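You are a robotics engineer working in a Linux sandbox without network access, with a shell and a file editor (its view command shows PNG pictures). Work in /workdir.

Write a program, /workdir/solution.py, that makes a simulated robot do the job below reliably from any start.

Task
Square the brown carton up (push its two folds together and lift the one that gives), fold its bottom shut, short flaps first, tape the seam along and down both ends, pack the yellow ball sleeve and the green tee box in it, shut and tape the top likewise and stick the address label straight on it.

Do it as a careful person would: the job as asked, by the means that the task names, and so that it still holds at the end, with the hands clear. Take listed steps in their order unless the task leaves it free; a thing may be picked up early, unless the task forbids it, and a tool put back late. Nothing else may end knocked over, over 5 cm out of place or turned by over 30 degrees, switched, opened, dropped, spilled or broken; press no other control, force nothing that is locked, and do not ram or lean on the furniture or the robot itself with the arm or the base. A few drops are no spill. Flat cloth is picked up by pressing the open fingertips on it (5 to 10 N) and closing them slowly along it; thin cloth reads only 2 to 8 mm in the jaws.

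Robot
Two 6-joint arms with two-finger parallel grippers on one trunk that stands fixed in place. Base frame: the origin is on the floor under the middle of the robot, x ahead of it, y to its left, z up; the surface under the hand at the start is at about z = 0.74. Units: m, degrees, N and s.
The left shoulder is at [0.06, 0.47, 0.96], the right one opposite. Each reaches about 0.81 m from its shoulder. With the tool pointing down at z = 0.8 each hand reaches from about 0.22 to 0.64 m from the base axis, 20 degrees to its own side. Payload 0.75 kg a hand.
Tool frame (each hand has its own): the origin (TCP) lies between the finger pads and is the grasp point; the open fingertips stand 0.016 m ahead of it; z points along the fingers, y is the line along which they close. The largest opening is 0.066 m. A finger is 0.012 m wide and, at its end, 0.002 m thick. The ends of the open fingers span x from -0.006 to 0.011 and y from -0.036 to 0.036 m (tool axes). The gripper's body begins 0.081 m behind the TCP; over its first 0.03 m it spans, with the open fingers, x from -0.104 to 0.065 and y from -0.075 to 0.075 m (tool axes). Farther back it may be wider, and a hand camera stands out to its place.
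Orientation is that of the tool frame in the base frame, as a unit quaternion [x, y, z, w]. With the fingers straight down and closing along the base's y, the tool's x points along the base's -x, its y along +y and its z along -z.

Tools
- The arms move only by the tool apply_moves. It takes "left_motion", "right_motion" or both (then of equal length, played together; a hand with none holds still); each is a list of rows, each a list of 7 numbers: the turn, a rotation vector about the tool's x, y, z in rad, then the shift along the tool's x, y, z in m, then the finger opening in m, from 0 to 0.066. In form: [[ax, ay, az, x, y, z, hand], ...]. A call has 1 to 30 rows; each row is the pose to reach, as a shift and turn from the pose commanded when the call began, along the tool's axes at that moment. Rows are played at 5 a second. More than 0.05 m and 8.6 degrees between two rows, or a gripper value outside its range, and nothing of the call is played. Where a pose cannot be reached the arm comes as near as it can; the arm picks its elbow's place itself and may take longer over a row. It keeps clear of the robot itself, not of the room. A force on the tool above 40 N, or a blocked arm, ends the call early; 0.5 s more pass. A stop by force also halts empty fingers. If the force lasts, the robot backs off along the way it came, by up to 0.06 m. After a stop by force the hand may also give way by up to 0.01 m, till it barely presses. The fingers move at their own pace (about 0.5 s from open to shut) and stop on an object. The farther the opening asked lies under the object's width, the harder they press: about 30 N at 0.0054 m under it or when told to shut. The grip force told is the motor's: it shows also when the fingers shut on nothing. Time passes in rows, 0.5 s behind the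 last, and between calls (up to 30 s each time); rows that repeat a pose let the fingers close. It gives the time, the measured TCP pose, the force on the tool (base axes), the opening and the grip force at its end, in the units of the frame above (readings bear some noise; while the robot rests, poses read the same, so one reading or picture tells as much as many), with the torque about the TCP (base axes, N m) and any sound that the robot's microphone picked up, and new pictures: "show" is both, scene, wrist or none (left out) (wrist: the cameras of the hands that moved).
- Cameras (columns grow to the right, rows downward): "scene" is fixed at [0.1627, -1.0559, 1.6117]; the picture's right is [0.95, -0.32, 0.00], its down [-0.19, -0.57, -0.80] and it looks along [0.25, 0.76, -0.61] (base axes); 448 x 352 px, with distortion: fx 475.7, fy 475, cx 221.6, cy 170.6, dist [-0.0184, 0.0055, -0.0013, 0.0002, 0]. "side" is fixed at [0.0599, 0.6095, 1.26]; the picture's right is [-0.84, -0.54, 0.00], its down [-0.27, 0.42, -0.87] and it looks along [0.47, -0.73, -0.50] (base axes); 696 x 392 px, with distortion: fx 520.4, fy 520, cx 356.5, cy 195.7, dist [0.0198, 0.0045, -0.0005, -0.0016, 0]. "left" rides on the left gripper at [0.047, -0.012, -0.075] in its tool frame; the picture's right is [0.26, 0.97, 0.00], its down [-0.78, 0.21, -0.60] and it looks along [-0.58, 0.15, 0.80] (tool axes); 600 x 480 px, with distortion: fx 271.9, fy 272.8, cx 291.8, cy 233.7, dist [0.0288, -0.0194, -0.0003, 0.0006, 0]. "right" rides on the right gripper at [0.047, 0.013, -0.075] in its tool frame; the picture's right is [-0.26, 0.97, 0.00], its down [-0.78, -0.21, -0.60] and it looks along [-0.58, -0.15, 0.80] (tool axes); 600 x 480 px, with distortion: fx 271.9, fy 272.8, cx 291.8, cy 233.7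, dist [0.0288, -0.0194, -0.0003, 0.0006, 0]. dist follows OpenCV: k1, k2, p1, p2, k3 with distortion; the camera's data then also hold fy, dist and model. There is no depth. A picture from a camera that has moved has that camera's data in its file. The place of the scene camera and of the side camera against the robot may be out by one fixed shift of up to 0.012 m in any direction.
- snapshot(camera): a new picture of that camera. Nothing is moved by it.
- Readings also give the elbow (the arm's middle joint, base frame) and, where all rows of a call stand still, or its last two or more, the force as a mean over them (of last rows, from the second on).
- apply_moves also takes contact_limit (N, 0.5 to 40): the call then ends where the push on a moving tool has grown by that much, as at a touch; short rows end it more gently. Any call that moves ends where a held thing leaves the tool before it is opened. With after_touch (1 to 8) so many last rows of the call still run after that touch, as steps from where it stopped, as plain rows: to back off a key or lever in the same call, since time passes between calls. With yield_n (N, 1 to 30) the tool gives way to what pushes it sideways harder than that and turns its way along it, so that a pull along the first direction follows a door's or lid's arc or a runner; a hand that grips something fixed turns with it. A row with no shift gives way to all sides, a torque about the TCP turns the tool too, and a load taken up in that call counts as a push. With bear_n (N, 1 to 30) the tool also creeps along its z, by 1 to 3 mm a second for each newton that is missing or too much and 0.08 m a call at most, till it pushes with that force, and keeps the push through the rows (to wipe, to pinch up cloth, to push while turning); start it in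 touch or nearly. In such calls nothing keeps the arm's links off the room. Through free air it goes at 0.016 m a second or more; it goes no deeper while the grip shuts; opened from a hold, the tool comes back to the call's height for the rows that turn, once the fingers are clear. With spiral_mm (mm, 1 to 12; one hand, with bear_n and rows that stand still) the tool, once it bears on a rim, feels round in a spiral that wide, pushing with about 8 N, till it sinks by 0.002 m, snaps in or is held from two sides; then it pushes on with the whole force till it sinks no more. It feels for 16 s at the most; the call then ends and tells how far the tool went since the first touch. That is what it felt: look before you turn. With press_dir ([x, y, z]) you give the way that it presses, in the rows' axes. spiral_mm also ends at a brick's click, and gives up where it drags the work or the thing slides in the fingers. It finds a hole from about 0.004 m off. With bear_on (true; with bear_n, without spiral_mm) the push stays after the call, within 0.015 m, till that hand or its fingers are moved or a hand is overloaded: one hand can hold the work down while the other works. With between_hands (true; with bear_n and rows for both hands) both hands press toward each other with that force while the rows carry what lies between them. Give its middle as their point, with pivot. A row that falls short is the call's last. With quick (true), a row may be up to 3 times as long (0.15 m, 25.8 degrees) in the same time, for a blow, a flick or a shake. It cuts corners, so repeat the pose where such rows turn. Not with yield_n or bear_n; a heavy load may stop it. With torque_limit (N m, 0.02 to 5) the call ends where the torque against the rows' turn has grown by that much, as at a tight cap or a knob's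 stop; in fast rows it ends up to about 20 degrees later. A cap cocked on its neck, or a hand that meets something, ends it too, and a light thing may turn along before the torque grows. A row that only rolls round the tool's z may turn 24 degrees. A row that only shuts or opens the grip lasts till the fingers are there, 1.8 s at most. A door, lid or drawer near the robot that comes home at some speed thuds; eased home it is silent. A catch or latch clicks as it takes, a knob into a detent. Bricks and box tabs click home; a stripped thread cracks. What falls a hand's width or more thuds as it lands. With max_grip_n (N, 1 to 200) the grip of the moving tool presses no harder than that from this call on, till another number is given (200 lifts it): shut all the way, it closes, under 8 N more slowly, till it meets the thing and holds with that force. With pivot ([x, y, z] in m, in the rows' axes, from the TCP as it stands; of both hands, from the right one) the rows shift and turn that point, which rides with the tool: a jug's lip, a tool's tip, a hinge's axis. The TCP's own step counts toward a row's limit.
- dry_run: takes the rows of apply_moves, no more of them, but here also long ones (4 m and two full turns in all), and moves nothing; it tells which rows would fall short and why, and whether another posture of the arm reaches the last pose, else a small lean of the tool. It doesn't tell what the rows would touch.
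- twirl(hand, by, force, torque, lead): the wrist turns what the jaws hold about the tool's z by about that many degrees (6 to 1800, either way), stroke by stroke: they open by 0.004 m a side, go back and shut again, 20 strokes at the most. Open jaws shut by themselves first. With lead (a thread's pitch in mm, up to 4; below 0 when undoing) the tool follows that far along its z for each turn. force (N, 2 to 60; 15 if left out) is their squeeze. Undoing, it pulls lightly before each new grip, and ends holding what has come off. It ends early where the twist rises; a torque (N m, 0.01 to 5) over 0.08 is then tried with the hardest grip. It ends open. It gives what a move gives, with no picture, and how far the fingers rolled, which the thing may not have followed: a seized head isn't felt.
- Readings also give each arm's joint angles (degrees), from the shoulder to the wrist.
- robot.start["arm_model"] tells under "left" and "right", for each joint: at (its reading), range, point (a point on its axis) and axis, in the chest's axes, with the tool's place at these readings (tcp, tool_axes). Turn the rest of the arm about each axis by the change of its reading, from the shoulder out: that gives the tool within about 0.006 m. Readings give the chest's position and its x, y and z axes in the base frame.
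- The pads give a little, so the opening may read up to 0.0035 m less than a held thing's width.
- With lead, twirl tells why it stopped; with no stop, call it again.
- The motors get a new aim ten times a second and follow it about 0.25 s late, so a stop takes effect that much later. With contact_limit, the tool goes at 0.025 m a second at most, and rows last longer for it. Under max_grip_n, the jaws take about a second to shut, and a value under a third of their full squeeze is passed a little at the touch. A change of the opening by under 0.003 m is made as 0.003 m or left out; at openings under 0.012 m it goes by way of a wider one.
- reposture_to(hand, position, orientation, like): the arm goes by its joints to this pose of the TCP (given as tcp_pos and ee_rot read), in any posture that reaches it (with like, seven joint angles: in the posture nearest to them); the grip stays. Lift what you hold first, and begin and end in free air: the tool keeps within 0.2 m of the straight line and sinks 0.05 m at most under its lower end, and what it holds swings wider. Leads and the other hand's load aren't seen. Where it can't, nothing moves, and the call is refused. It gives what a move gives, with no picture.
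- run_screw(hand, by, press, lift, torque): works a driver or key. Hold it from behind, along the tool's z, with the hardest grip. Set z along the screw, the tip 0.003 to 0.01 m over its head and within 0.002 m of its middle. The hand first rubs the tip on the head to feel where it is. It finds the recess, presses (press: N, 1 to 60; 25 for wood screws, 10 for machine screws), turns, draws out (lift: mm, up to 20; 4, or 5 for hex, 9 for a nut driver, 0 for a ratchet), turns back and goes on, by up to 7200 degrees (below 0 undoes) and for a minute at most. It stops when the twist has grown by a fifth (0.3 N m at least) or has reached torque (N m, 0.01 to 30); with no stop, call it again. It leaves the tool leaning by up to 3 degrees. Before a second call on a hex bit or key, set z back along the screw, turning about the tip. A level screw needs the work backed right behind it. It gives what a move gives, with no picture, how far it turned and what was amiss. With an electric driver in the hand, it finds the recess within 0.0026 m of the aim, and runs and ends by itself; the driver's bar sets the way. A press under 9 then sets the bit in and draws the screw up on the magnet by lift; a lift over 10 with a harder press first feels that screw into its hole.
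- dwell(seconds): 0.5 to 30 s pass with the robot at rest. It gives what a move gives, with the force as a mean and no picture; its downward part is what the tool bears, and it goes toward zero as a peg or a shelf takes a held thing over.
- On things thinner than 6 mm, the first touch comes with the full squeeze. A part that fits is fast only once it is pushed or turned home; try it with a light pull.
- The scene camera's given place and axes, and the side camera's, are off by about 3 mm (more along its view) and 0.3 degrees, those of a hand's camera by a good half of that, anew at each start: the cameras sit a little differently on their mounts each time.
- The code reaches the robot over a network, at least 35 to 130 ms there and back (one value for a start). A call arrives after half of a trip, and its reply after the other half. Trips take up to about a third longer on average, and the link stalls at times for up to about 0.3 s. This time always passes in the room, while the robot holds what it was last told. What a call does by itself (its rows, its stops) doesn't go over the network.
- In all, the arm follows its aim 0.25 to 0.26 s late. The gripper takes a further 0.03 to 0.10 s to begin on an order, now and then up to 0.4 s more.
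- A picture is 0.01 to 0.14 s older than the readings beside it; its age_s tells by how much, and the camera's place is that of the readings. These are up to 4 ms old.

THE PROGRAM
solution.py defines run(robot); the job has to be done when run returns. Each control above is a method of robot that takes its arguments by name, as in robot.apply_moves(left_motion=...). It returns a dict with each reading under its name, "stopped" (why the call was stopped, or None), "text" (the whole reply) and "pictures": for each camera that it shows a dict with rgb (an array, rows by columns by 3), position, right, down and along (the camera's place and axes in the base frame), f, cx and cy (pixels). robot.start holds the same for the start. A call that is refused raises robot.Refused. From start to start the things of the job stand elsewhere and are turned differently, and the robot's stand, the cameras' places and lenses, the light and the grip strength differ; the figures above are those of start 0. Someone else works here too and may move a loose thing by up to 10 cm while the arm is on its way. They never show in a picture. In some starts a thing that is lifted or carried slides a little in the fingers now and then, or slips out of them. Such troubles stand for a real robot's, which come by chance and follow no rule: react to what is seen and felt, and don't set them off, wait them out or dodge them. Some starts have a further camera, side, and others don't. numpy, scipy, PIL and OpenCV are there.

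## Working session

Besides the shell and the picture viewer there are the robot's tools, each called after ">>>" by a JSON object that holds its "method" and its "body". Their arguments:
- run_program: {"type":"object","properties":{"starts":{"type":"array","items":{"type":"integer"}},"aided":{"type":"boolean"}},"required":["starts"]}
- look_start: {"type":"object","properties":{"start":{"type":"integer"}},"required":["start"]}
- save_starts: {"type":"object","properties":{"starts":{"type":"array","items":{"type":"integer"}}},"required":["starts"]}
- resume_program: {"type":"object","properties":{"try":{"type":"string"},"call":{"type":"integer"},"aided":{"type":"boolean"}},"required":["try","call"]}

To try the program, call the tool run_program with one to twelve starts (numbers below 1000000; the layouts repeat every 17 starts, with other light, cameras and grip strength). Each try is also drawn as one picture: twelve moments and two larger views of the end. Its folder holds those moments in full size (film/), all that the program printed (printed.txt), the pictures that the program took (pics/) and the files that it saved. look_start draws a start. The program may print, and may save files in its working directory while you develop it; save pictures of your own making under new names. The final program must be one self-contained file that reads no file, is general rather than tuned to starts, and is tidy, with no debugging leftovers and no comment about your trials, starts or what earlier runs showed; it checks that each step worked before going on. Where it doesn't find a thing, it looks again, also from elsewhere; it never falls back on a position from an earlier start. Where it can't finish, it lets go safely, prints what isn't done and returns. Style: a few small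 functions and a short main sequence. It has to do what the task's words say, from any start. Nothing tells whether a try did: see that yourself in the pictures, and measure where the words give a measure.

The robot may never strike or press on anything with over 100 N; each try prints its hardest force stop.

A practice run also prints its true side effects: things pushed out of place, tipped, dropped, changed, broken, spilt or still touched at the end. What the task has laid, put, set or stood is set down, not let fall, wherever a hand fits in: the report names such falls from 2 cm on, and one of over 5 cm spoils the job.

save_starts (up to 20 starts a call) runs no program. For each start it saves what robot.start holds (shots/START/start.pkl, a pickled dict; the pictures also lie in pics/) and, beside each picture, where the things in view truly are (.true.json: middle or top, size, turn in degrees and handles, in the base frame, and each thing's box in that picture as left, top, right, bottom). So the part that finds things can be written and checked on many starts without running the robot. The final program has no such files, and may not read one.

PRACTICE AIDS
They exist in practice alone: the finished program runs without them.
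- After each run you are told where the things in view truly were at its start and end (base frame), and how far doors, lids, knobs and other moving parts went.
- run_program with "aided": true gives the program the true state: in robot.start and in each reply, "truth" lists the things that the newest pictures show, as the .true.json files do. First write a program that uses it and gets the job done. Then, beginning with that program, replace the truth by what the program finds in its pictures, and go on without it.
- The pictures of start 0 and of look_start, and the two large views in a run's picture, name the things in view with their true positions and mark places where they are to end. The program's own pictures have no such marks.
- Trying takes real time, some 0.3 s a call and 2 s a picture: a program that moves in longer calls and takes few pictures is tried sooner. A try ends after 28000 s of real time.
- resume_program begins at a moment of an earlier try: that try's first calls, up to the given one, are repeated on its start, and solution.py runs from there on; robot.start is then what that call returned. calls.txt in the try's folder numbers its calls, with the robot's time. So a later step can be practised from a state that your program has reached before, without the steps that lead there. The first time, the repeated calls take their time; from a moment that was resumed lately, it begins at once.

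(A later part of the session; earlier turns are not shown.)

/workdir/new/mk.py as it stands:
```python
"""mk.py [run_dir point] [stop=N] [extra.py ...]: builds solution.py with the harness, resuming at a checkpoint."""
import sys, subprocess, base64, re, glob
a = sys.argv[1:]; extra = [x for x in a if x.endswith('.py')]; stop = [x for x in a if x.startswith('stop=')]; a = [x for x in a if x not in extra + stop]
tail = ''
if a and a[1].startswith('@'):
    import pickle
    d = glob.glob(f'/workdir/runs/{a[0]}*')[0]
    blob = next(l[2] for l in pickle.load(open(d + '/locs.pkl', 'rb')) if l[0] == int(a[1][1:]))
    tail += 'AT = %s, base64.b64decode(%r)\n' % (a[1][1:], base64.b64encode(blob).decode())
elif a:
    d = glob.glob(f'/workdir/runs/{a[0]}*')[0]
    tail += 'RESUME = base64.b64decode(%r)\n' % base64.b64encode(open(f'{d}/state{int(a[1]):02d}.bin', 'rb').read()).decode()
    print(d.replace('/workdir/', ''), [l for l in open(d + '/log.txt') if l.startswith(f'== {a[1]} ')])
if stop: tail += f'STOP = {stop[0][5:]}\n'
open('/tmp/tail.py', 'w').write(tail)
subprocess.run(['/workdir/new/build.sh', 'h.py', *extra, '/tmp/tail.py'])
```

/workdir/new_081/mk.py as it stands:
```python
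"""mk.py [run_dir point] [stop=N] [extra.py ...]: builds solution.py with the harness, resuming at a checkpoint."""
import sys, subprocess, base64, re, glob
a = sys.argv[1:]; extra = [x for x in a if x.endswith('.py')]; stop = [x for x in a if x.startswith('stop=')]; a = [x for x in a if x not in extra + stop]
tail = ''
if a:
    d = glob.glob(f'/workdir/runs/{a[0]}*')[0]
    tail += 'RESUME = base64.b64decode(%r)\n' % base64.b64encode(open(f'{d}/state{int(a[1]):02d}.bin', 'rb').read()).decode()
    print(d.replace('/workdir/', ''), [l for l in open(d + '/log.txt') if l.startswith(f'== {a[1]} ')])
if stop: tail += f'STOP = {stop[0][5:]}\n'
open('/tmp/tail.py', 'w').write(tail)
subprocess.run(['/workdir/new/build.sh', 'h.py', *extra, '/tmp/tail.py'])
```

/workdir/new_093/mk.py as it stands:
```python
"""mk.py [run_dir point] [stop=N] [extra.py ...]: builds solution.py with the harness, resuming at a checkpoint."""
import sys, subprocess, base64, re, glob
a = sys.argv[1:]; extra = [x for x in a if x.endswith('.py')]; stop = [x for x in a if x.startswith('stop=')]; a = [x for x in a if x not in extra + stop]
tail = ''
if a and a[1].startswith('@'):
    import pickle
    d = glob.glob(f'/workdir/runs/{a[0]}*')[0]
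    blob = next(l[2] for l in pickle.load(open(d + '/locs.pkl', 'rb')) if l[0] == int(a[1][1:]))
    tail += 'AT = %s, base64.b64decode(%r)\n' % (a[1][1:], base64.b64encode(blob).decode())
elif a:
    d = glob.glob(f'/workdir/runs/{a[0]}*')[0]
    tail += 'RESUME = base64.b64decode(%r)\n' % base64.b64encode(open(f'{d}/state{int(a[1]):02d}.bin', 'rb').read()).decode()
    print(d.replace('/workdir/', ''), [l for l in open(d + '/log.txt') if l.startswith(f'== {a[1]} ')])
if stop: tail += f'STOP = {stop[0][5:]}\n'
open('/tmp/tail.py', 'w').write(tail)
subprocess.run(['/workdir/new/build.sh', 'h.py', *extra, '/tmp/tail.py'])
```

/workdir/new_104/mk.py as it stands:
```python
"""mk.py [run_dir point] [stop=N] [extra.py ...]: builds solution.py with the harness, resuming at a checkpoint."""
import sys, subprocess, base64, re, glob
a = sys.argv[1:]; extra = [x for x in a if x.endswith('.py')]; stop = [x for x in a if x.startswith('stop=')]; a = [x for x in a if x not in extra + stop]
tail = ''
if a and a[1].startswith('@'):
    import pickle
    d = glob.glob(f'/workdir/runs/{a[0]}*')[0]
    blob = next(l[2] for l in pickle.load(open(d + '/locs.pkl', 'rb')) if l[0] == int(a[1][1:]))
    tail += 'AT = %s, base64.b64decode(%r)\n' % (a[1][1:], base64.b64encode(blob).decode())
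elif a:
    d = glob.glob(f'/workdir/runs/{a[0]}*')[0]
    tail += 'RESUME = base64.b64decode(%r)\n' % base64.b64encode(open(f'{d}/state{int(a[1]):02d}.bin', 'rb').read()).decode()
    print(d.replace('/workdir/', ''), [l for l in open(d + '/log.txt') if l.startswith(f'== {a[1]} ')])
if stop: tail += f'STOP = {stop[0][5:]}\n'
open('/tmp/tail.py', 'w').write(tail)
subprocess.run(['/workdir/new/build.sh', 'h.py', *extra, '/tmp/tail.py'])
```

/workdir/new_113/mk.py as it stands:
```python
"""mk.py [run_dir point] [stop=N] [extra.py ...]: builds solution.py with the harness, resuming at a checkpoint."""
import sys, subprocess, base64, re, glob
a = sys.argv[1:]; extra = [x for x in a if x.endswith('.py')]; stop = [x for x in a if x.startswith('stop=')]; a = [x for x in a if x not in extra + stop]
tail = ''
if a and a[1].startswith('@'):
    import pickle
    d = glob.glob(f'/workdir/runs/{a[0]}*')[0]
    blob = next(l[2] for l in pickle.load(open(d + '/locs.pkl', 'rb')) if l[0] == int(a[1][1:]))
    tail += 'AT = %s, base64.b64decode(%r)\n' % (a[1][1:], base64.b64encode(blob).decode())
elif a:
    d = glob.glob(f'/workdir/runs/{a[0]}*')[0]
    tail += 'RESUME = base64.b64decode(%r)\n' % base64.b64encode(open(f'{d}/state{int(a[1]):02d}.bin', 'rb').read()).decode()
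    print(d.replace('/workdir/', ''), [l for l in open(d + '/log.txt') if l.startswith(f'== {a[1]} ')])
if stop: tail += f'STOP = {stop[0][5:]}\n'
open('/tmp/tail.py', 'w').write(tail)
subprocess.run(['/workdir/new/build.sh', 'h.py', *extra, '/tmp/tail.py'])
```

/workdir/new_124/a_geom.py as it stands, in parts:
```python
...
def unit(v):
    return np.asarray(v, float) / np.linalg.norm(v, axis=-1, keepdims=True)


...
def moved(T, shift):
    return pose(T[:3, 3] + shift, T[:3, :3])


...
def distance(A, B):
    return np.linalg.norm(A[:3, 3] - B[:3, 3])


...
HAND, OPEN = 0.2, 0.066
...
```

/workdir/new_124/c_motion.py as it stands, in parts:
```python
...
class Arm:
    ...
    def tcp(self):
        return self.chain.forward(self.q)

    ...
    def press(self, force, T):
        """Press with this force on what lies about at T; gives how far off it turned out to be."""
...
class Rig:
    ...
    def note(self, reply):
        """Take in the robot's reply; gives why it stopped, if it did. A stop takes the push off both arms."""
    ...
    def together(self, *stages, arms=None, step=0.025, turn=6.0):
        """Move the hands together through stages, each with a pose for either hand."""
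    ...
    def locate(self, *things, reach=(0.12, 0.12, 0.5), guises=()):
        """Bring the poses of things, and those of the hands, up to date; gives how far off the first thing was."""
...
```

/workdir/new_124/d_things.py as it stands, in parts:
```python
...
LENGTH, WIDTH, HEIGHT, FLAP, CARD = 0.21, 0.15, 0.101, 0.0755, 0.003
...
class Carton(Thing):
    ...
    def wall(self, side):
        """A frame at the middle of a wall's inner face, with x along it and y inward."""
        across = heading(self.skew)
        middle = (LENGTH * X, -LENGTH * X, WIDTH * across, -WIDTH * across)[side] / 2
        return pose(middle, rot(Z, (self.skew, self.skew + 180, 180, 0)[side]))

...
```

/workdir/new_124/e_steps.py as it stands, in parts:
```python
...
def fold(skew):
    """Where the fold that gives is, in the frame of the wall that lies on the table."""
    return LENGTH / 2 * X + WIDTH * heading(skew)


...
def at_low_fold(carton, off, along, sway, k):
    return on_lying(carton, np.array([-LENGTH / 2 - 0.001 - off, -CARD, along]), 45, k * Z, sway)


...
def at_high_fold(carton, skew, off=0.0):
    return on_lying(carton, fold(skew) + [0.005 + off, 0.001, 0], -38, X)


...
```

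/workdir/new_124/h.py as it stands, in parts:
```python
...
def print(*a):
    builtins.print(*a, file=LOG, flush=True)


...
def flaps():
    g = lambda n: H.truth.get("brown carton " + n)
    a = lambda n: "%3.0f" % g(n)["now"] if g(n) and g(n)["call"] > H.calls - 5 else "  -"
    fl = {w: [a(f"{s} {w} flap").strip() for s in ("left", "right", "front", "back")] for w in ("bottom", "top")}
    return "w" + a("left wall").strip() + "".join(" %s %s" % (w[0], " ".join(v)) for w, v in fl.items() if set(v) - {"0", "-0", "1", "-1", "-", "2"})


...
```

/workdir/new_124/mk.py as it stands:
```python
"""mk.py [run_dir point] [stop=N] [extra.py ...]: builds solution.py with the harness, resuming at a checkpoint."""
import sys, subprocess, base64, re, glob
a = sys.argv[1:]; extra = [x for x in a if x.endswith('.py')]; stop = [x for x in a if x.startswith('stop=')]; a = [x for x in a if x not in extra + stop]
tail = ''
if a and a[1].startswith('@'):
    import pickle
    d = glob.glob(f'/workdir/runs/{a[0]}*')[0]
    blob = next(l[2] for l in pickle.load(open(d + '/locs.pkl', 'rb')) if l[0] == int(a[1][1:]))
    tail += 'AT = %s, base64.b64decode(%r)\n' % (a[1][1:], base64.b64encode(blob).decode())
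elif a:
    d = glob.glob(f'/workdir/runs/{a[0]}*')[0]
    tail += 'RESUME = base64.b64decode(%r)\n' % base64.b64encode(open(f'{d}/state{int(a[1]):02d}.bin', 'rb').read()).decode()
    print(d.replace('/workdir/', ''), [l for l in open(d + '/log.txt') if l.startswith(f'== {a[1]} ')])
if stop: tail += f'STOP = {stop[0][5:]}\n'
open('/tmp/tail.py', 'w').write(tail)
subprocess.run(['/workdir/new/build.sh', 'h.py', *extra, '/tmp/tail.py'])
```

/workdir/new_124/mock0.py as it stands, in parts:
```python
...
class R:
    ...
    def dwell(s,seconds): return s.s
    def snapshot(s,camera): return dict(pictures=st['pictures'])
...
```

```bash
cd /workdir; ./sm.sh 124_ | cut -c1-160
```

```text
--- 124_start102
== 4 square carton #153 t=231 cpu=85
 #269 LOST square/overbend carton [0.14, 0.45, 0.12, 0.2] sc ri le si err [22 27 0] -7 w2
Beginning a step anew, as the carton is not to be seen.
 #280 see carton 0.15 0.46 0.97 d=241 [0 0 1] [0 1 1] [357 -147] 96 sk 2 err [6 2 0] 0 w2
 #352 LOST square/overbend carton [0.15, 0.46, 0.46, 0.29] sc ri le si err [22 27 0] -7 w2
Beginning a step anew, as the carton is not to be seen.
 #363 see carton 0.16 0.51 0.96 d=242 [1 0 1] [0 1 0] [359 -147] 97 sk 2 err [6 3 0] 0 w2
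 #433 LOST square/overbend carton [0.13, 0.46, 0.15, 0.17] sc ri le si err [23 30 0] -6 w2
Beginning a step anew, as the carton is not to be seen.
 #444 see carton 0.15 0.15 0.98 d=243 [0 -1 1] [1 2 1] [355 -149] 95 sk 2 err [6 3 0] 0 w2
Beginning a step anew, as the left hand found nothing to press on.
 #502 see carton 0.97 d=89 [-1 1 0] [0 -1 1] [349 -153] 82 sk 2 err [6 4 0] 0 w2
 #573 LOST square/overbend carton [0.15, 0.38, 0.11, 0.13] sc ri le si err [21 28 0] -7 w2
Beginning a step anew, as the carton is not to be seen.
 #584 see carton 0.15 0.5 0.97 d=242 [0 0 1] [0 1 0] [358 -149] 97 sk 2 err [6 3 0] 0 w2
 #678 see square carton 0.99 d=53 [0 0 0] [0 0 0] [345 -91] 82 sk 79 err [6 3 0] 0 w79
== 17 flip carton #1052 t=1289 cpu=208
 #1108 shows flip/taped 0.09
== 20 pack ball sleeve #1124 t=1370 cpu=214
Beginning a step anew, as the left hand missed its hold.
 #1146 see fill ball sleeve 0.19 0.98 d=94 [0 0 1] [0 0 1] [398 320] 180 err [4 0 0] 0 tilt 0
== 23 shut_right carton #1211 t=1463 cpu=220
 #1245 STOP shut_right/pinch_short stopped in row 2 (right hand): the held thing left the tool; the commanded pose is now the measured one
== 35 peel label feeder #1563 t=1911 cpu=272
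 #1572 see label_carton/peel label feeder 0.98 d=1 [1 -1 1] [0 1 1] [530 102] -26 err [5 3 0] 0 tilt 0
== 37 lay carton #1599 t=1952 cpu=275
 #1606 see label_carton/lay carton 0.88 d=3 [0 0 1] [1 1 0] [402 -58] 90 sk 89 err [5 2 2] 0 w90 b - - 90 90 t 94 90 90 90
 #1612 see label_carton/lay label 1.0 0.9 d=6 [0 0 0] [0 1 0] [363 -56] -90 err [5 1 1] -1 tilt 32 err [6 5 2] 0 w90 b - - 90 90 t 94 90 90 90
 #1642 see label_carton label 0.95 d=5 [0 -1 0] [0 1 1] [363 -61] -89 err [5 -1 2] 0 tilt 0 err [4 3 2] 0 w90 b - - 90 90 t 94 90 90 90
DONE #1642 t=1996 cpu=279
end w90 b - - 90 90 t 94 90 90 90
--- 124_start103
== 7 shut_right carton #268 t=388 cpu=100
 #323 STOP shut_right/pinch_short stopped in row 2 (right hand): the held thing left the tool; the commanded pose is now the measured one
== 17 flip carton #619 t=850 cpu=150
 #673 shows flip/taped 0.30
== 23 shut_right carton #754 t=1006 cpu=165
 #789 STOP shut_right/pinch_short stopped in row 2 (right hand): the held thing left the tool; the commanded pose is now the measured one
== 35 peel label feeder #1117 t=1487 cpu=214
 #1126 see label_carton/peel label feeder 0.82 d=3 [0 0 -1] [0 0 0] [558 24] 16 err [2 0 0] 1 tilt 0
== 37 lay carton #1188 t=1567 cpu=221
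 #1194 see label_carton/lay carton 0.93 d=3 [0 0 2] [0 1 2] [388 -82] 94 sk 91 err [-1 0 2] 0 w90 t 95 90 90 90
 #1200 see label_carton/lay label 0.95 0.97 d=6 [-1 -1 1] [1 0 1] [350 -87] 95 err [-3 3 4] 2 tilt 32 err [-1 0 2] 0 w90 t 95 90 90 90
 #1229 see label_carton label 1.0 d=4 [0 0 1] [0 0 0] [351 -82] 94 err [-1 2 2] 1 tilt 0 err [-1 0 2] 0 w90 t 95 90 90 90
DONE #1229 t=1610 cpu=224
end w90 t 95 90 90 90
--- 124_start104
== 4 square carton #149 t=243 cpu=86
 #218 LOST square/overbend carton [0.13, 0.1, 0.28, 0.19] sc ri le si err [2 35 0] -3 w2
Beginning a step anew, as the carton is not to be seen.
 #229 see carton 0.18 0.22 1.0 d=244 [0 0 0] [0 1 0] [418 -130] 93 sk 1 err [-5 -2 0] 0 w2
 #291 LOST square/overbend carton [0.11, 0.21, 0.2, 0.31] sc ri le si err [8 32 0] -4 w2
Beginning a step anew, as the carton is not to be seen.
 #302 see carton 0.11 0.18 0.99 d=243 [0 -1 0] [0 1 0] [417 -128] 95 sk 2 err [-5 -1 0] 0 w2
== 15 tape_strip tape gun #706 t=957 cpu=159
 #725 move/play heard: thud
 #726 STOP tape_strip/roll_up stopped in row 1 (right hand): the held thing left the tool; the commanded pose is now the measured one
Beginning a step anew, as a move ended early (stopped in row 1 (right hand): the held thing left the tool; the commanded pose is now the measured one).
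 #734 LOST tape tape gun [0.0, 0.15, 0.21, 0.0, 0.03, 0.0, 0.07, 0.27] sc ri le si
 #741 LOST tape tape gun [0.0, 0.0, 0.0, 0.23, 0.4, 0.0, 0.1, 0.1] sc ri le si
 #748 see tape tape gun 0.0 0.0 0.2 0.76 0.18 0.83 0.51 0.13 d=448 [0 0 0] [0 0 0] [401 -543] 167
 #753 LOST put_back/turn_over tape gun [0.0, 0.0, 0.0, 0.0] le err [-17 19 -3] 24 tilt 176
Beginning a step anew, as the tape gun is not to be seen.
 #760 LOST tape tape gun [0.24, 0.0, 0.0, 0.0, 0.0, 0.0, 0.0, 0.0] ri le err [-17 19 -3] 24 tilt 176
 #764 LOST tape tape gun [0.41, 0.3, 0.33, 0.23, 0.26, 0.3, 0.14, 0.2] ri le
 #768 see tape tape gun 0.26 0.96 d=81 [0 0 0] [0 0 0] [413 -563] 142
 #773 LOST put_back/turn_over tape gun [0.0, 0.0, 0.0, 0.0] le err [-5 -1 -3] -1 tilt 176
Beginning a step anew, as the tape gun is not to be seen.
 #785 LOST put_back/turn_over tape gun [0.0, 0.0, 0.0, 0.0] le err [-6 -1 -3] 0 tilt 176
Beginning a step anew, as the tape gun is not to be seen.
 #797 LOST put_back/turn_over tape gun [0.0, 0.0, 0.0, 0.0] le err [-7 -1 -3] 0 tilt 176
Beginning a step anew, as the tape gun is not to be seen.
 #809 LOST put_back/turn_over tape gun [0.0, 0.0, 0.0, 0.0] le err [-7 -1 -3] 0 tilt 176
Beginning a step anew, as the tape gun is not to be seen.
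 #821 LOST put_back/turn_over tape gun [0.0, 0.0, 0.0, 0.0] le err [-6 -1 -3] 0 tilt 176
FAILED #821 <run_path>.Failed: the tape gun is not to be seen

end w90 b 90 92 90 90
--- 124_start106
== 4 square carton #146 t=232 cpu=86
 #239 LOST square/overbend carton [0.36, 0.37, 0.09, 0.29] sc ri le si err [24 34 0] -9 w2
Beginning a step anew, as the carton is not to be seen.
 #250 see carton 0.31 0.24 0.99 d=251 [0 -1 1] [-1 1 -1] [393 -125] 100 sk 2 err [6 1 0] 0 w2
 #322 LOST square/overbend carton [0.35, 0.15, 0.21, 0.11] sc ri le si err [26 31 0] -8 w2
Beginning a step anew, as the carton is not to be seen.
 #333 see carton 0.33 0.1 1.0 d=248 [0 -1 1] [0 1 -1] [396 -123] 95 sk 2 err [6 0 0] 0 w2
 #394 LOST square/overbend carton [0.38, 0.11, 0.37, 0.28] sc ri le si err [20 26 0] -6 w2
Beginning a step anew, as the carton is not to be seen.
 #405 see carton 0.38 0.41 0.98 d=239 [1 -1 1] [-1 1 -1] [398 -121] 101 sk 2 err [7 0 0] 0 w2
 #474 LOST square/overbend carton [0.34, 0.27, 0.34, 0.09] sc ri le si err [19 34 0] -5 w2
Beginning a step anew, as the carton is not to be seen.
 #485 see carton 0.34 0.35 1.0 d=246 [0 -1 0] [-1 1 -1] [400 -128] 93 sk 2 err [6 0 0] 0 w2
== 11 tape_strip tape gun #733 t=917 cpu=156
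 #750 STOP tape_strip/roll_up stopped in row 5 (right hand): the held thing left the tool; the commanded pose is now the measured one
Beginning a step anew, as a move ended early (stopped in row 5 (right hand): the held thing left the tool; the commanded pose is now the measured one).
 #758 see tape tape gun 0.1 0.17 0.17 0.18 0.27 0.19 0.58 0.56 d=347 [0 0 0] [0 0 0] [489 -483] 83
 #766 see put_back/lead tape gun 0.51 0.58 0.51 0.49 d=3 [0 0 0] [0 0 0] [487 -484] 83 err [20 12 -20] -18 tilt 90
 #779 see take_gun/put_back tape gun 0.37 0.31 0.33 0.48 0.88 0.49 0.32 0.31 d=172 [0 0 0] [0 0 -1] [559 -562] 11
 #803 see take_gun/put_back tape gun 0.51 0.39 0.98 d=121 [0 0 0] [0 0 -1] [570 -581] -16
== 17 flip carton #1036 t=1279 cpu=198
 #1092 shows flip/taped 0.30
== 20 pack ball sleeve #1108 t=1359 cpu=204
 #1116 see pack/pick ball sleeve 0.02 0.91 d=73 [0 0 0] [1 0 0] [559 375] -179 err [6 1 0] 0 tilt 0
 l pack/pick cost 1.93 (1 29 180) [ 11 32 92 -10 31 22]
== 35 peel label feeder #1530 t=1868 cpu=255
 #1540 see label_carton/peel label feeder 0.97 d=2 [1 1 0] [0 0 0] [596 94] 27 err [7 -1 0] 0 tilt 0
== 37 lay carton #1572 t=1921 cpu=258
 #1578 see label_carton/lay carton 0.96 d=3 [-1 0 1] [0 1 0] [412 -41] 93 sk 90 err [6 2 2] 0 w90 b - - - 90 t 91 90 90 90
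 #1585 see label_carton/lay label 0.98 0.96 d=5 [-1 1 -2] [-1 2 0] [372 -41] -87 err [7 1 3] 0 tilt 32 err [7 3 2] 0 w90 b - - - 90 t 91 90 90 90
 #1615 see label_carton label 0.98 d=6 [0 0 1] [0 1 0] [373 -48] -87 err [6 1 2] 0 tilt 0 err [6 2 2] 0 w90 b - - - 90 t 91 90 90 90
DONE #1615 t=1964 cpu=262
end w90 b - - - 90 t 91 90 90 90
--- 124_start107
== 4 square carton #149 t=236 cpu=83
 #322 LOST square/overbend carton [0.05, 0.53, 0.08, 0.48] sc ri le si err [15 26 0] -10 w2
Beginning a step anew, as the carton is not to be seen.
 #333 see carton 0.15 0.29 0.99 d=248 [0 -2 2] [0 0 0] [363 -257] 105 sk 1 err [-4 0 0] 0 w2
 #394 LOST square/overbend carton [0.14, 0.41, 0.16, 0.16] ri le si err [1 12 0] -4 w2
Beginning a step anew, as the carton is not to be seen.
 #405 see carton 0.31 0.26 0.98 d=226 [1 -2 2] [0 1 0] [360 -227] 108 sk 1 err [-3 -2 0] 0 w2
== 11 tape_strip tape gun #665 t=849 cpu=142
 #703 move/play heard: thud
 #703 STOP tape/tape_strip stopped in row 6 (right hand): the held thing left the tool; the commanded pose is now the measured one
Beginning a step anew, as a move ended early (stopped in row 6 (right hand): the held thing left the tool; the commanded pose is now the measured one).
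 #710 LOST tape tape gun [0.17, 0.2, 0.14, 0.31, 0.13, 0.16, 0.18, 0.17] ri le si
 #716 LOST tape tape gun [0.11, 0.21, 0.17, 0.22, 0.21, 0.2, 0.23, 0.22] sc ri le si
 #721 LOST tape tape gun [0.16, 0.18, 0.16, 0.22, 0.15, 0.22, 0.38, 0.42] ri le si
 #727 LOST tape tape gun [0.07, 0.2, 0.21, 0.2, 0.26, 0.25, 0.17, 0.2] sc ri le si
 #733 see tape tape gun 0.1 0.26 0.26 0.25 0.58 0.1 0.36 0.34 d=346 [0 0 0] [0 0 0] [468 -367] -115
 #744 LOST put_back/lead tape gun [0.23, 0.13, 0.08, 0.22] sc ri le si err [59 85 -40] -68 tilt 90
 r put_back/lead cost 7.64 (-30 1 2) [ 31 50 59 -22 94 149]
Beginning a step anew, as the tape gun is not to be seen.
 #754 LOST tape tape gun [0.47, 0.27, 0.25, 0.23, 0.26, 0.17, 0.27, 0.23] ri le si
 #760 LOST tape tape gun [0.3, 0.19, 0.22, 0.19, 0.28, 0.22, 0.21, 0.3] sc ri le si
 #765 LOST tape tape gun [0.51, 0.07, 0.26, 0.16, 0.26, 0.15, 0.18, 0.15] ri le si
 #770 LOST tape tape gun [0.04, 0.16, 0.23, 0.13, 0.17, 0.12, 0.17, 0.14] sc ri si
 #776 LOST tape tape gun [0.11, 0.34, 0.23, 0.14, 0.18, 0.22, 0.33, 0.21] sc ri le si
 #782 LOST tape tape gun [0.05, 0.0, 0.19, 0.22, 0.0, 0.0, 0.24, 0.0] sc ri le si
 #788 LOST tape tape gun [0.0, 0.0, 0.0, 0.0, 0.0, 0.0, 0.0, 0.0] sc ri le si
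 #794 LOST tape tape gun [0.0, 0.15, 0.29, 0.4, 0.5, 0.28, 0.43, 0.41] ri le si
 #799 LOST tape tape gun [0.0, 0.43, 0.24, 0.25, 0.43, 0.42, 0.47, 0.43] ri le si
 #806 LOST tape tape gun [0.0, 0.28, 0.0, 0.57, 0.0, 0.0, 0.0, 0.0] sc si
 #812 LOST tape tape gun [0.0, 0.17, 0.0, 0.0, 0.0, 0.0, 0.33, 0.0] sc ri si
 #817 LOST tape tape gun [0.0, 0.14, 0.09, 0.22, 0.15, 0.24, 0.15, 0.15] sc ri si
 #822 LOST tape tape gun [0.0, 0.05, 0.05, 0.07, 0.07, 0.37, 0.17, 0.05] sc ri si
FAILED #822 <run_path>.Failed: the tape gun is lost

end w90 b 90 95 90 90
--- 124_start108
== 3 park tee box #127 t=211 cpu=79
 l park/pick cost 1.95 (-0.5 45 180 0.02) [ 33 52 66 47 62 -107]
== 4 square carton #152 t=246 cpu=85
 #327 LOST square/overbend carton [0.29, 0.32, 0.18, 0.5] sc ri le si err [16 23 0] -10 w2
Beginning a step anew, as the carton is not to be seen.
 #338 see carton 0.14 0.43 0.96 d=246 [1 0 1] [0 1 -1] [361 -226] 98 sk 2 err [-4 -1 0] 0 w2
== 7 shut_right carton #447 t=595 cpu=121
 #495 STOP shut_right/pinch_short stopped in row 2 (right hand): the held thing left the tool; the commanded pose is now the measured one
== 17 flip carton #807 t=1075 cpu=169
 #862 shows flip/taped 0.26
== 20 pack ball sleeve #878 t=1160 cpu=176
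 #887 see pack/pick ball sleeve 0.0 1.0 d=83 [0 0 0] [0 0 0] [419 277] 3 err [-4 -4 0] 2 tilt 0
 #921 see fill/pack ball sleeve 0.93 d=11 [0 -1 0] [0 1 0] [385 73] 175 err [-3 2 2] -4 tilt 0 err [-3 2 2] 0 w90 b 90 90 90 90 t 0 0 -2 -1
== 21 pack tee box #922 t=1207 cpu=179
 #934 travel/repose heard: thud
 #934 STOP pack/travel stopped (left hand): the held thing left the tool; the commanded pose is now the measured one
Beginning a step anew, as the left arm was stopped on its way.
 #945 see fill tee box 0.0 0.61 0.26 0.57 0.61 d=213 [0 0 0] [0 0 0] [752 127] -148 err [113 176 -75] -1 tilt 180
 l park/pick cost inf None False
Beginning a step anew, as the left hand has no room for its work.
 #959 LOST fill tee box [0.31, 0.13, 0.13, 0.12, 0.11] ri le si err [113 176 -75] -1 tilt 180
 #966 LOST fill tee box [0.18, 0.0, 0.25, 0.35, 0.34] sc ri le si err [113 176 -75] -1 tilt 180
 #972 LOST fill tee box [0.29, 0.25, 0.0, 0.28, 0.28] ri le si err [113 176 -75] -1 tilt 180
 #980 LOST fill tee box [0.0, 0.21, 0.3, 0.28, 0.4] sc ri le si err [-89 149 -75] -1 tilt 180
 #987 LOST fill tee box [0.0, 0.07, 0.0, 0.0, 0.0] sc ri le si err [-89 399 -75] -1 tilt 180
 #998 LOST fill tee box [0.0, 0.42, 0.38, 0.41, 0.45] sc ri le si err [-89 -101 -75] -1 tilt 180
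 #1005 LOST fill tee box [0.0, 0.0, 0.13, 0.0, 0.1] sc ri le si err [-289 149 -75] -1 tilt 180
 #1013 LOST fill tee box [0.0, 0.0, 0.03, 0.0, 0.0] sc ri le si err [-289 399 -75] -1 tilt 180
 #1026 LOST fill tee box [0.0, 0.0, 0.0, 0.0, 0.0] ri le si err [-89 -351 -75] -1 tilt 180
 #1033 LOST fill tee box [0.0, 0.2, 0.0, 0.17, 0.13] sc ri le si err [-289 -351 -75] -1 tilt 180
 #1039 LOST fill tee box [0.0, 0.0, 0.0, 0.0, 0.0] ri le si err [-89 -601 -75] -1 tilt 180
 #1045 LOST fill tee box [0.25, 0.0, 0.0, 0.17, 0.2] sc ri le err [-289 -601 -75] -1 tilt 180
FAILED #1045 <run_path>.Failed: the tee box is lost

end w90 t 0 0 -2 -1
--- 124_start117
== 4 square carton #155 t=245 cpu=80
 #226 press l slide/drag [0 0 -34] [-6. 8. 11.]
 #227 STOP drag/press stopped in row 10 (left hand): the force on the tool passed its limit at 45 N (the readings are from after the
Beginning a step anew, as a move ended early (stopped in row 10 (left hand): the force on the tool passed its limit at 45 N (the readings are from after the sto
 #239 see carton 0.85 0.86 0.86 0.27 0.29 0.19 0.14 0.86 0.86 d=62 [1 -1 0] [0 3 -1] [420 -181] 106 sk 2 err [5 -1 0] 0 w2
 #262 press l slide/drag [0 0 -28] [-5. 7. 11.]
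 #263 STOP drag/press stopped in row 13 (left hand): the force on the tool passed its limit at 42 N (the readings are from after the
Beginning a step anew, as a move ended early (stopped in row 13 (left hand): the force on the tool passed its limit at 42 N (the readings are from after the sto
 #298 press l slide/drag [0 0 -32] [-5. 7. 10.]
 #299 STOP drag/press stopped in row 14 (left hand): the force on the tool passed its limit at 42 N (the readings are from after the
Beginning a step anew, as a move ended early (stopped in row 14 (left hand): the force on the tool passed its limit at 42 N (the readings are from after the sto
 #311 see carton 0.85 0.85 0.85 0.07 0.07 0.09 0.09 0.85 0.85 d=39 [-1 -1 0] [1 2 -2] [398 -202] 96 sk 2 err [5 0 0] 0 w2 b 2 0 -2 0
 #352 press l slide/drag [0 0 -24] [-7. 9. 15.]
 #353 STOP drag/press stopped in row 13 (left hand): the force on the tool passed its limit at 44 N (the readings are from after the
Beginning a step anew, as a move ended early (stopped in row 13 (left hand): the force on the tool passed its limit at 44 N (the readings are from after the sto
 #364 see carton 0.86 0.86 0.86 0.24 0.13 0.14 0.11 0.86 0.86 d=45 [-1 0 0] [1 0 -1] [410 -162] 90 sk 2 err [5 1 0] 0 w2 b 2 0 -2 0
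 #426 LOST square/overbend carton [0.15, 0.29, 0.29, 0.1] sc ri le si err [22 36 0] -7 w2
Beginning a step anew, as the carton is not to be seen.
 #437 see carton 0.12 0.08 0.89 0.4 0.07 0.13 0.09 0.04 0.09 d=251 [0 0 1] [0 1 -1] [417 -179] 97 sk 2 err [5 0 0] 0 w2
 #504 LOST square/overbend carton [0.1, 0.29, 0.14, 0.12] sc ri le si err [24 38 0] -9 w2
Beginning a step anew, as the carton is not to be seen.
 #515 see carton 0.11 0.11 0.89 0.21 0.08 0.08 0.1 0.38 0.29 d=255 [0 -1 1] [0 2 0] [416 -184] 96 sk 2 err [5 0 0] 0 w2
== 5 stand_up carton #596 t=785 cpu=173
 r stand_up/carry cost 2.73 (35 -50 -1) [ 40 0 154 151 46 -50]
Beginning a step anew, as the right hand missed its hold.
 r stand_up/carry cost 2.59 (35 -50 -1) [ 40 2 153 151 46 -50]
Beginning a step anew, as the right hand missed its hold.
 #642 move/play right hand out of reach, approached as far as the arm can: row 1 (row 1: the arm can't take that pose from this posture; short by 0.0 m and 3.0 
 r stand_up/carry cost 2.49 (35 -50 -1) [ 40 3 152 150 46 -49]
Beginning a step anew, as the right hand missed its hold.
 r stand_up/carry cost 2.08 (22 -20 1) [ 78 9 144 -118 54 71]
== 9 shut_long carton #807 t=1063 cpu=205
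 #824 see shut_long/on_flaps carton 0.65 0.65 0.4 0.35 d=12 [-2 0 1] [2 -1 2] [451 -34] 90 sk 91 [95 90 59 35] err [1 4 0] 0 w92 b 87 91 60 21
 #832 press l shut_long/press_flaps [0 0 10] [ 2. -1. 4.]
== 12 put_back tape gun #878 t=1164 cpu=214
 #890 shows tape_strip/taped 0.91
 #895 shows tape_strip/taped 0.50
Beginning a step anew, as the tape has gaps.
== 18 flip carton #1120 t=1481 cpu=249
 #1177 shows flip/taped 0.07
== 36 peel label feeder #1623 t=2123 cpu=316
 #1631 see label_carton/peel label feeder 0.86 d=1 [1 0 0] [0 0 0] [634 60] -3 err [6 0 0] 0 tilt 0
== 38 lay carton #1662 t=2174 cpu=319
 #1669 see label_carton/lay carton 0.89 d=1 [-1 -1 1] [0 1 1] [450 -41] 94 sk 90 err [5 1 2] 0 w90 b - - - 90 t 94 90 90 90
 #1676 see label_carton/lay label 0.84 0.94 d=5 [0 0 -1] [0 0 0] [411 -39] -87 err [5 -1 2] -1 tilt 32 err [5 2 2] 0 w90 b - - - 90 t 94 90 90 90
 #1705 see label_carton label 0.98 d=5 [0 0 0] [0 1 1] [412 -48] -86 err [6 -1 2] 0 tilt 0 err [5 0 2] -1 w90 b - - - 90 t 94 90 90 90
DONE #1705 t=2220 cpu=323
end w90 b - - - 90 t 94 90 90 90
--- 124_start118
== 7 shut_right carton #325 t=456 cpu=104
 #379 STOP shut_right/pinch_short stopped in row 2 (right hand): the held thing left the tool; the commanded pose is now the measured one
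== 17 flip carton #679 t=919 cpu=147
 #736 shows flip/taped 0.26
== 21 pack tee box #787 t=1045 cpu=157
 l pack/pick cost 2.65 (1 20 0) [ 34 47 64 -12 55 41]
== 23 shut_right carton #822 t=1084 cpu=160
 #855 STOP shut_right/pinch_short stopped in row 2 (right hand): the held thing left the tool; the commanded pose is now the measured one
== 35 peel label feeder #1167 t=1542 cpu=205
 #1174 see label_carton/peel label feeder 0.88 d=1 [0 0 0] [1 0 0] [607 -100] 9 err [3 -1 0] 0 tilt 0
== 37 lay carton #1200 t=1585 cpu=208
 #1206 see label_carton/lay carton 0.89 d=3 [0 1 1] [1 0 0] [406 -33] 92 sk 90 err [2 2 2] 0 w90 b - - - 90 t 94 90 90 90
 #1213 see label_carton/lay label 0.79 0.18 0.28 0.32 0.67 0.8 0.79 0.77 0.6 0.22 0.17 0.28 0.9 d=8 [0 -2 0] [0 1 -1] [367 -35] 90 err [3 1 3] -1 tilt 32 err [3
 #1241 see label_carton label 0.99 d=3 [0 0 0] [0 0 0] [370 -34] 91 err [4 3 2] 0 tilt 0 err [3 1 2] 0 w90 b - - - 90 t 94 90 90 90
DONE #1241 t=1630 cpu=212
end w90 b - - - 90 t 94 90 90 90
```

```bash
cd /workdir; grep -h TRIAL runs/12[01]_start72/log.txt runs/119_start72/log.txt | cut -c1-120; for s in 102 104 106; do grep -A3 'r square/push_folds cost' runs/124_start$s/log.txt | grep -v '^--' | sed -E 's/ +/ /g; s/square.//' | cut -c1-60 | paste - - - - ; done; ls runs/124_start102/film
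```

```text
  TRIAL 0 0 22 [-0.3  0.8] [-0.   0.4] w2
  TRIAL 0.002 0 22 [0. 3.] [-0.3  4.2] w19
  TRIAL 0.005 0 22 [-0.2  2.9] [-0.4  2.9] w10 [np.float64(22.0), np.float64(-18.0)]
  TRIAL 0.004 0 22 [0.3 3.6] [0.4 3.5] w10 [np.float64(21.0), np.float64(-18.0)]
  TRIAL 0.003 0 22 [0.4 1. ] [0.9 1.7] w9 [np.float64(22.0), np.float64(-18.0)]
  TRIAL 0.0001 0 22 [0.8 0.2] [1.  0.6] w8 [np.float64(23.0), np.float64(-18.0)]
  TRIAL 0.001 0 22 [0.6 1.3] [0.9 0.8] w8 [np.float64(21.0), np.float64(-19.0)]
  TRIAL 0.002 0 14 [0.4 1.6] [0.2 1.8] w8 [np.float64(14.0), np.float64(-11.0)]
  TRIAL 0.001 0 14 [0.4 1.1] [0.4 0.9] w8 [np.float64(13.0), np.float64(-10.0)]
  TRIAL 0.003 0 14 [0.2 2.2] [0.3 2.4] w8 [np.float64(13.0), np.float64(-10.0)]
  TRIAL 0.0001 0 14 [-0.4  0. ] [0.3 0.1] w7 [np.float64(14.0), np.float64(-11.0)]
  TRIAL 0.002 0 22 [0.3 0.6] [0.5 1.1] w9 [np.float64(21.0), np.float64(-18.0)]
  TRIAL 0 0 22 [0.7 0.3] [0.8 0.4] w2 [np.float64(22.0), np.float64(-18.0)]
 r push_folds cost 0.16 () [ 5 16 133 54 46 -133]	 #245 press l push_folds [0 0 -1] [-7. 8. 12.]	 #246 press r push_folds [0 0 0] [-7. -3. 14.]	 #269 LOST overbend carton [0.14, 0.45, 0.12, 0.2] sc ri le 
 r push_folds cost 0.16 () [ 5 16 132 53 47 -133]	 #328 press l push_folds [0 0 1] [-6. 7. 12.]	 #329 press r push_folds [0 0 0] [-8. -4. 14.]	 #352 LOST overbend carton [0.15, 0.46, 0.46, 0.29] sc ri le
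 r push_folds cost 0.16 () [ 6 16 133 55 46 -133]	 #409 press l push_folds [0 0 1] [-7. 6. 10.]	 #410 press r push_folds [0 0 0] [-7. -3. 12.]	 #433 LOST overbend carton [0.13, 0.46, 0.15, 0.17] sc ri le
 r push_folds cost 0.16 () [ 5 17 132 53 47 -133]	 #548 press l push_folds [0 0 1] [-7. 7. 11.]	 #549 press r push_folds [0 0 1] [-6. -4. 14.]	 #573 LOST overbend carton [0.15, 0.38, 0.11, 0.13] sc ri le
 r push_folds cost 0.18 () [ 6 16 133 55 46 -133]	 #634 press l push_folds [0 0 -0] [-6. 8. 11.]	 #635 press r push_folds [0 0 0] [-6. -4. 13.]	 #659 see overbend carton 0.95 sc ri le si d=11 [1 -1 -0] [-
 r push_folds cost 0.16 () [ 8 24 117 55 46 -125]	 #192 press l push_folds [0 0 3] [ 2. -1. -3.]	 #193 press r push_folds [0 0 1] [-7. -1. 9.]	 #218 LOST overbend carton [0.13, 0.1, 0.28, 0.19] sc ri le 
 r push_folds cost 0.18 () [ 7 25 115 53 48 -124]	 #266 press l push_folds [0 0 0] [-10. 9. 12.]	 #267 press r push_folds [0 0 0] [-8. -2. 10.]	 #291 LOST overbend carton [0.11, 0.21, 0.2, 0.31] sc ri le 
 r push_folds cost 0.17 () [ 6 26 113 51 50 -124]	 #339 press l push_folds [0 0 1] [-10. 9. 14.]	 #340 press r push_folds [0 0 0] [-8. -4. 12.]	 #364 see overbend carton 0.96 sc ri le si d=6 [1 -1 -1] [-1
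 r push_folds cost 0.16 () [ 8 22 121 55 50 -129]	 #215 press l push_folds [0 0 0] [-10. 11. 16.]	 #216 press r push_folds [0 0 -0] [-6. -3. 10.]	 #239 LOST overbend carton [0.36, 0.37, 0.09, 0.29] sc ri le
 r push_folds cost 0.16 () [ 8 20 125 58 47 -129]	 #298 press l push_folds [0 0 1] [-8. 9. 12.]	 #299 press r push_folds [0 0 0] [-7. -3. 10.]	 #322 LOST overbend carton [0.35, 0.15, 0.21, 0.11] sc ri le
 r push_folds cost 0.17 () [ 7 25 114 50 54 -128]	 #370 press l push_folds [0 0 0] [-9. 11. 14.]	 #371 press r push_folds [0 0 -0] [-6. -4. 10.]	 #394 LOST overbend carton [0.38, 0.11, 0.37, 0.28] sc ri le
 r push_folds cost 0.16 () [ 8 21 123 57 48 -128]	 #450 press l push_folds [0 0 1] [-11. 9. 13.]	 #451 press r push_folds [0 0 0] [-7. -3. 9.]	 #474 LOST overbend carton [0.34, 0.27, 0.34, 0.09] sc ri le
 r push_folds cost 0.17 () [ 7 24 117 52 52 -128]	 #522 press l push_folds [0 0 0] [-10. 10. 13.]	 #523 press r push_folds [0 0 0] [-6. -3. 11.]	 #546 see overbend carton 0.93 sc ri le si d=11 [1 -1 -2] [-
00_0s.png
01_507s.png
02_991s.png
03_1167s.png
04_1286s.png
05_1526s.png
06_1602s.png
07_1735s.png
08_1800s.png
09_1884s.png
10_1956s.png
11_1997s.png
```

```bash
cd /workdir/new; grep -n 'see square/push_folds' ../runs/124_start106/log.txt | head -2 | cut -c1-60; grep 'l square/push_folds cost' ../runs/124_start106/log.txt | head -1; cat > x2.py <<'EOF'


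def trial(rig, carton, rise, down, force, rows):
    left, right = rig.arms
    spot = (0, 0, 1)
    def tips(skew, off=0.0, up=0.0):
        return moved(at_low_fold(carton, off, *spot), low + up * Z), moved(at_high_fold(carton, skew, off), high + max(rise, up) * Z)
    def push(force, skew, rows=2):
        right.push = force * foot @ unit(-LENGTH / 2 * X - fold(skew))
        left.push, right.push = -right.push * [1, 1, 0] - 3 * Z, right.push - down * Z * (skew == 0)
        rig.together(*[tips(skew)] * rows, step=0.005)
        out.append("%.1f/%.0f" % (1000 * (right.tcp[2, 3] - z0), 1000 * (distance(left.tcp, right.tcp) - distance(*tips(skew)))))
    out = []
    rig.together([moved(at_low_fold(carton, 0.012, *spot), 0.02 * Z), moved(at_high_fold(carton, 0, 0.012), 0.02 * Z)])
    foot, low = (carton.T @ carton.wall(2))[:3, :3], left.press(-4 * Z, at_low_fold(carton, 0.012, *spot))
    high = right.press(-4 * Z, at_high_fold(carton, 0, 0.012))
    z0 = right.tcp[2, 3]
    left.push = right.push = np.zeros(3)
    rig.together(tips(0, 0.012, 0.002), step=0.01)
    rig.together(tips(0, 0, 0.002), step=0.005)
    push(0, 0); push(force, 0, rows); push(force, 3); push(force, 6)
    rig.note(rig.robot.dwell(seconds=0.5)); rig.robot.snapshot(camera="scene")
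    print("  TRIAL", rise, down, force, rows, *out, flaps())
    push(force / 2, 3); push(0, 2)
    left.push = right.push = np.zeros(3)
    rig.together(tips(0, 0.012, 0.008)); rig.together(tips(0, 0.012, 0.05))
    rig.locate(carton)


def job(rig):
    rig.left.grip, rig.right.grip = 0.0, OPEN
    for t in [(0, 3, 18, 5), (0, 1.5, 18, 5), (0, 0, 18, 5), (0, 3, 22, 2), (0, 0, 14, 5), (0, 0, 22, 5), (0, 5, 18, 5), (0.001, 0, 18, 5), (0.002, 0, 18, 5), (0.003, 0, 18, 5)]:
        trial(rig, rig.carton, *t)
EOF
python3 mk.py 124_start106 @213 x2.py
```

```text
36:  #203 see square/push_folds carton 0.99 sc ri le si d=1 
38:  #213 see square/push_folds carton 0.98 sc ri le si d=0 
  l square/push_folds cost 0.12 (0 0 1) [ 32  32 109  79  40 -30]
```

>>> {"method": "resume_program", "body": {"try": "runs/124_start106", "call": 213, "aided": true}}

```text
start 106: the program ran to its end; ended at 482 s after 202 calls; force stops 0; side effects: none; picture: runs/125_start106/film.png
truly, at the start (base frame, m): yellow ball sleeve middle [0.33, 0.104, 0.763], turned 106.0 degrees; brown carton inside top [0.424, -0.131, 0.818], turned -123.0 degrees; green tee box middle [0.466, 0.112, 0.755], turned 16.0 degrees; address label middle [0.589, 0.095, 0.815], turned -63.0 degrees; brown carton back bottom flap middle [0.305, -0.233, 0.751], turned to 0.0 degrees (shut 90.0, open 0.0); brown carton front bottom flap middle [0.386, -0.107, 0.742], turned to 0.0 degrees (shut 90.0, open 0.0); brown carton right bottom flap middle [0.291, -0.26, 0.744], turned to -0.0 degrees (shut 90.0, open 0.0); brown carton left bottom flap middle [0.406, -0.084, 0.748], turned to 0.0 degrees (shut 90.0, open 0.0); brown carton back wall middle [0.379, -0.281, 0.751], turned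 to 178.0 degrees (shut 90.0, open 0.0); brown carton right wall middle [0.362, -0.307, 0.744], turned to 2.0 degrees (shut 90.0, open 0.0); brown carton left wall middle [0.477, -0.131, 0.748], turned to 2.0 degrees (shut 90.0, open 0.0); brown carton back top flap middle [0.453, -0.33, 0.751], turned to 0.0 degrees (shut 90.0, open 0.0); brown carton right top flap middle [0.434, -0.353, 0.744], turned to -0.0 degrees (shut 90.0, open 0.0); brown carton front top flap middle [0.535, -0.204, 0.742], turned to 0.0 degrees (shut 90.0, open 0.0); brown carton left top flap middle [0.548, -0.177, 0.748], turned to 0.0 degrees (shut 90.0, open 0.0)
truly, at the end (base frame, m): brown carton middle [0.383, -0.08, 0.742], turned -81.0 degrees; yellow ball sleeve middle [0.483, 0.398, 0.763], turned -179.0 degrees; brown carton inside top [0.339, -0.088, 0.818], turned -81.0 degrees; green tee box middle [0.541, 0.309, 0.755], turned 0.0 degrees; address label middle [0.589, 0.095, 0.815], turned -63.0 degrees; brown carton right wall middle [0.412, -0.258, 0.744], turned to 2.0 degrees (shut 90.0, open 0.0); brown carton back wall middle [0.407, -0.228, 0.751], turned to 178.0 degrees (shut 90.0, open 0.0); brown carton right bottom flap middle [0.328, -0.272, 0.744], turned to 0.1 degrees (shut 90.0, open 0.0); brown carton right top flap middle [0.496, -0.244, 0.744], turned to 0.0 degrees (shut 90.0, open 0.0); brown carton back bottom flap middle [0.319, -0.243, 0.751], turned to 0.0 degrees (shut 90.0, open 0.0); brown carton back top flap middle [0.495, -0.214, 0.751], turned to 0.0 degrees (shut 90.0, open 0.0); brown carton left wall middle [0.378, -0.051, 0.748], turned to 2.0 degrees (shut 90.0, open 0.0); brown carton left top flap middle [0.462, -0.037, 0.748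], turned to 0.0 degrees (shut 90.0, open 0.0); brown carton front top flap middle [0.47, -0.066, 0.742], turned to 0.2 degrees (shut 90.0, open 0.0); brown carton left bottom flap middle [0.294, -0.064, 0.748], turned to 0.2 degrees (shut 90.0, open 0.0); brown carton front bottom flap middle [0.295, -0.095, 0.742], turned to 0.2 degrees (shut 90.0, open 0.0)
truly, parts that move: brown carton back bottom flap turns from 90 (shut) to 0 (open) degrees: 0 at the start, 0 to 0 on the way, 0 at the end; brown carton front bottom flap turns from 90 (shut) to 0 (open) degrees: 0 at the start, 0 to 0.2 on the way, 0.2 at the end; brown carton right bottom flap turns from 90 (shut) to 0 (open) degrees: -0 at the start, -0 to 0.1 on the way, 0.1 at the end; brown carton left bottom flap turns from 90 (shut) to 0 (open) degrees: 0 at the start, 0 to 0.4 on the way, 0.2 at the end; brown carton back wall turns from 90 (shut) to 0 (open) degrees: 178 at the start, 171.9 to 178 on the way, 178 at the end; brown carton right wall turns from 90 (shut) to 0 (open) degrees: 2 at the start, 2 to 8.1 on the way, 2 at the end; brown carton left wall turns from 90 (shut) to 0 (open) degrees: 2 at the start, 2 to 8.1 on the way, 2 at the end; brown carton back top flap turns from 90 (shut) to 0 (open) degrees: 0 at the start, 0 to 0 on the way, 0 at the end
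```

```bash
cd /workdir; grep -h 'TRIAL\|STOP\|FAIL' runs/125_start106/log.txt | cut -c1-150; sed -n '/^def refine/,/^def survey/p' new/d_things.py
```

```text
  TRIAL 0 3 18 5 0.1/1 0.4/-3 7.9/-4 15.3/-4 w7
  TRIAL 0 1.5 18 5 -0.0/1 0.3/-6 8.5/-6 15.1/-7 w7
  TRIAL 0 0 18 5 0.7/0 1.0/-6 7.3/-6 14.8/-6 w7
  TRIAL 0 3 22 2 0.2/-0 0.0/-5 8.3/-6 15.4/-6 w8
  TRIAL 0 0 14 5 1.1/1 0.5/-6 8.0/-7 15.1/-7 w7
  TRIAL 0 0 22 5 1.0/-1 0.8/-6 7.3/-7 15.5/-6 w7
  TRIAL 0 5 18 5 0.7/0 1.0/-6 7.4/-7 15.0/-7 w7
  TRIAL 0.001 0 18 5 2.2/-1 2.3/-6 9.2/-7 16.2/-6 w8
  TRIAL 0.002 0 18 5 1.8/-0 2.4/-6 9.6/-7 17.5/-6 w8
  TRIAL 0.003 0 18 5 3.1/-1 4.3/-6 14.1/-61 19.9/-59 w2
def refine(views, things, others, slack):
    """The views, shifted by about `slack` at most, and the things, varied, so that they fit; and the share that does."""
    def scene(x):
        changes, shifts = np.split(x, [len(SLIDING) * len(things)])
        return ([view.posed(moved(view.T, shift)) for view, shift in zip(views, shifts.reshape(-1, 3))],
                [thing.varied(change) for thing, change in zip(things, np.split(changes, len(things)))])

    spread = np.concatenate([thing.spread if thing.floor else HELD for thing in things] + [np.full(3 * len(views), slack)])
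    x, share = fit(scene, np.zeros(len(spread)), spread, others)
    return *scene(x), share


def swivelled(views, thing, tcp, others):
    """About the pose in which a held thing is seen, as it may have swivelled between the pads."""
    def share(T):
        return refine(views, [thing.placed(T)], others, 0.003)[2]

    poses = [tcp @ pose(R=rot(Y, a)) @ inv(tcp) @ thing.T for a in range(-30, 31, 6)]
    return thing.T if share(thing.T) > 0.8 else max(poses, key=share)


def sight(views, things, others, reach, slack=0.003, guises=()):
    """Fit the things to the views; gives the shifted views. If need be, the first thing is searched for within `reach`,
    also in other guises."""
    shifted, seen, share = refine(views, things, others, slack)
    for guess in [things[0], *guises, things[0], things[0]]:
        if share > (0.92 if guises else 0.8):
            break
        change = search([view.without(others if reach[0] > 0.2 else []) for view in views], guess.patches(), guess.T[:3, 3], reach)
        second = refine(views, [guess.placed(change @ guess.T), *things[1:]], others, slack)
        if guises and gap(second[1][0].boxes(), others) < -0.012:
            continue
        if second[2] > share + (0.05 if guess is things[0] else 0.1):
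            shifted, seen, share = second
        elif min(share, second[2]) > 0.7 and not guises:
            break
    if share < 0.55:
        raise Failed(f"the {things[0].name} is not to be seen")
    for thing, better in zip(things, seen):
        thing.become(better)
    return shifted


# ---------------------------------------------------------------- looking round

SURVEY = {"left": [[0, 4, 77, 20, 105, 7], [10, 12, 112, 86, 57, 0], [60, -16, 146, 36, -27, 126], [70, 15, 69, -20, 62, 86],
                   [56, 48, 37, -30, 56, -64], [70, 31, 48, -25, 76, -122], [58, 12, 84, -21, 68, -93],
                   [20, 28, 100, -86, -57, -143], [50, 18, 128, 55, -48, -149], [39, 9, 132, -73, -43, 129],
                   [70, 21, 104, 83, -37, 52]],
          "right": [[-9, -13, 98, -13, 77, -114], [-11, 2, 95, 37, 72, -60], [68, -35, 139, -57, 59, -25],
                    [90, 16, 87, -64, 95, -88], [53, 46, 42, -51, 88, -56], [71, 20, 72, -34, 69, -149],
                    [48, -12, 109, -22, 63, -133], [66, 10, 132, 87, -63, 129], [9, 0, 141, -91, -58, 92],
                    [55, -14, 147, 86, -23, -140], [35, 13, 101, 42, 29, 153]]}
MID_TABLE = np.array([0.55, -0.1, TABLE])
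UNSEEN = [block([0.2, -1, 0.7], [1, 1, 0.83]), block([0.62, -0.6, 0.7], [1, 0.3, 1.02])]


def grid(xs, ys, z=TABLE):
    return np.array([[x, y, z] for x in xs for y in ys])


def survey(rig):
```

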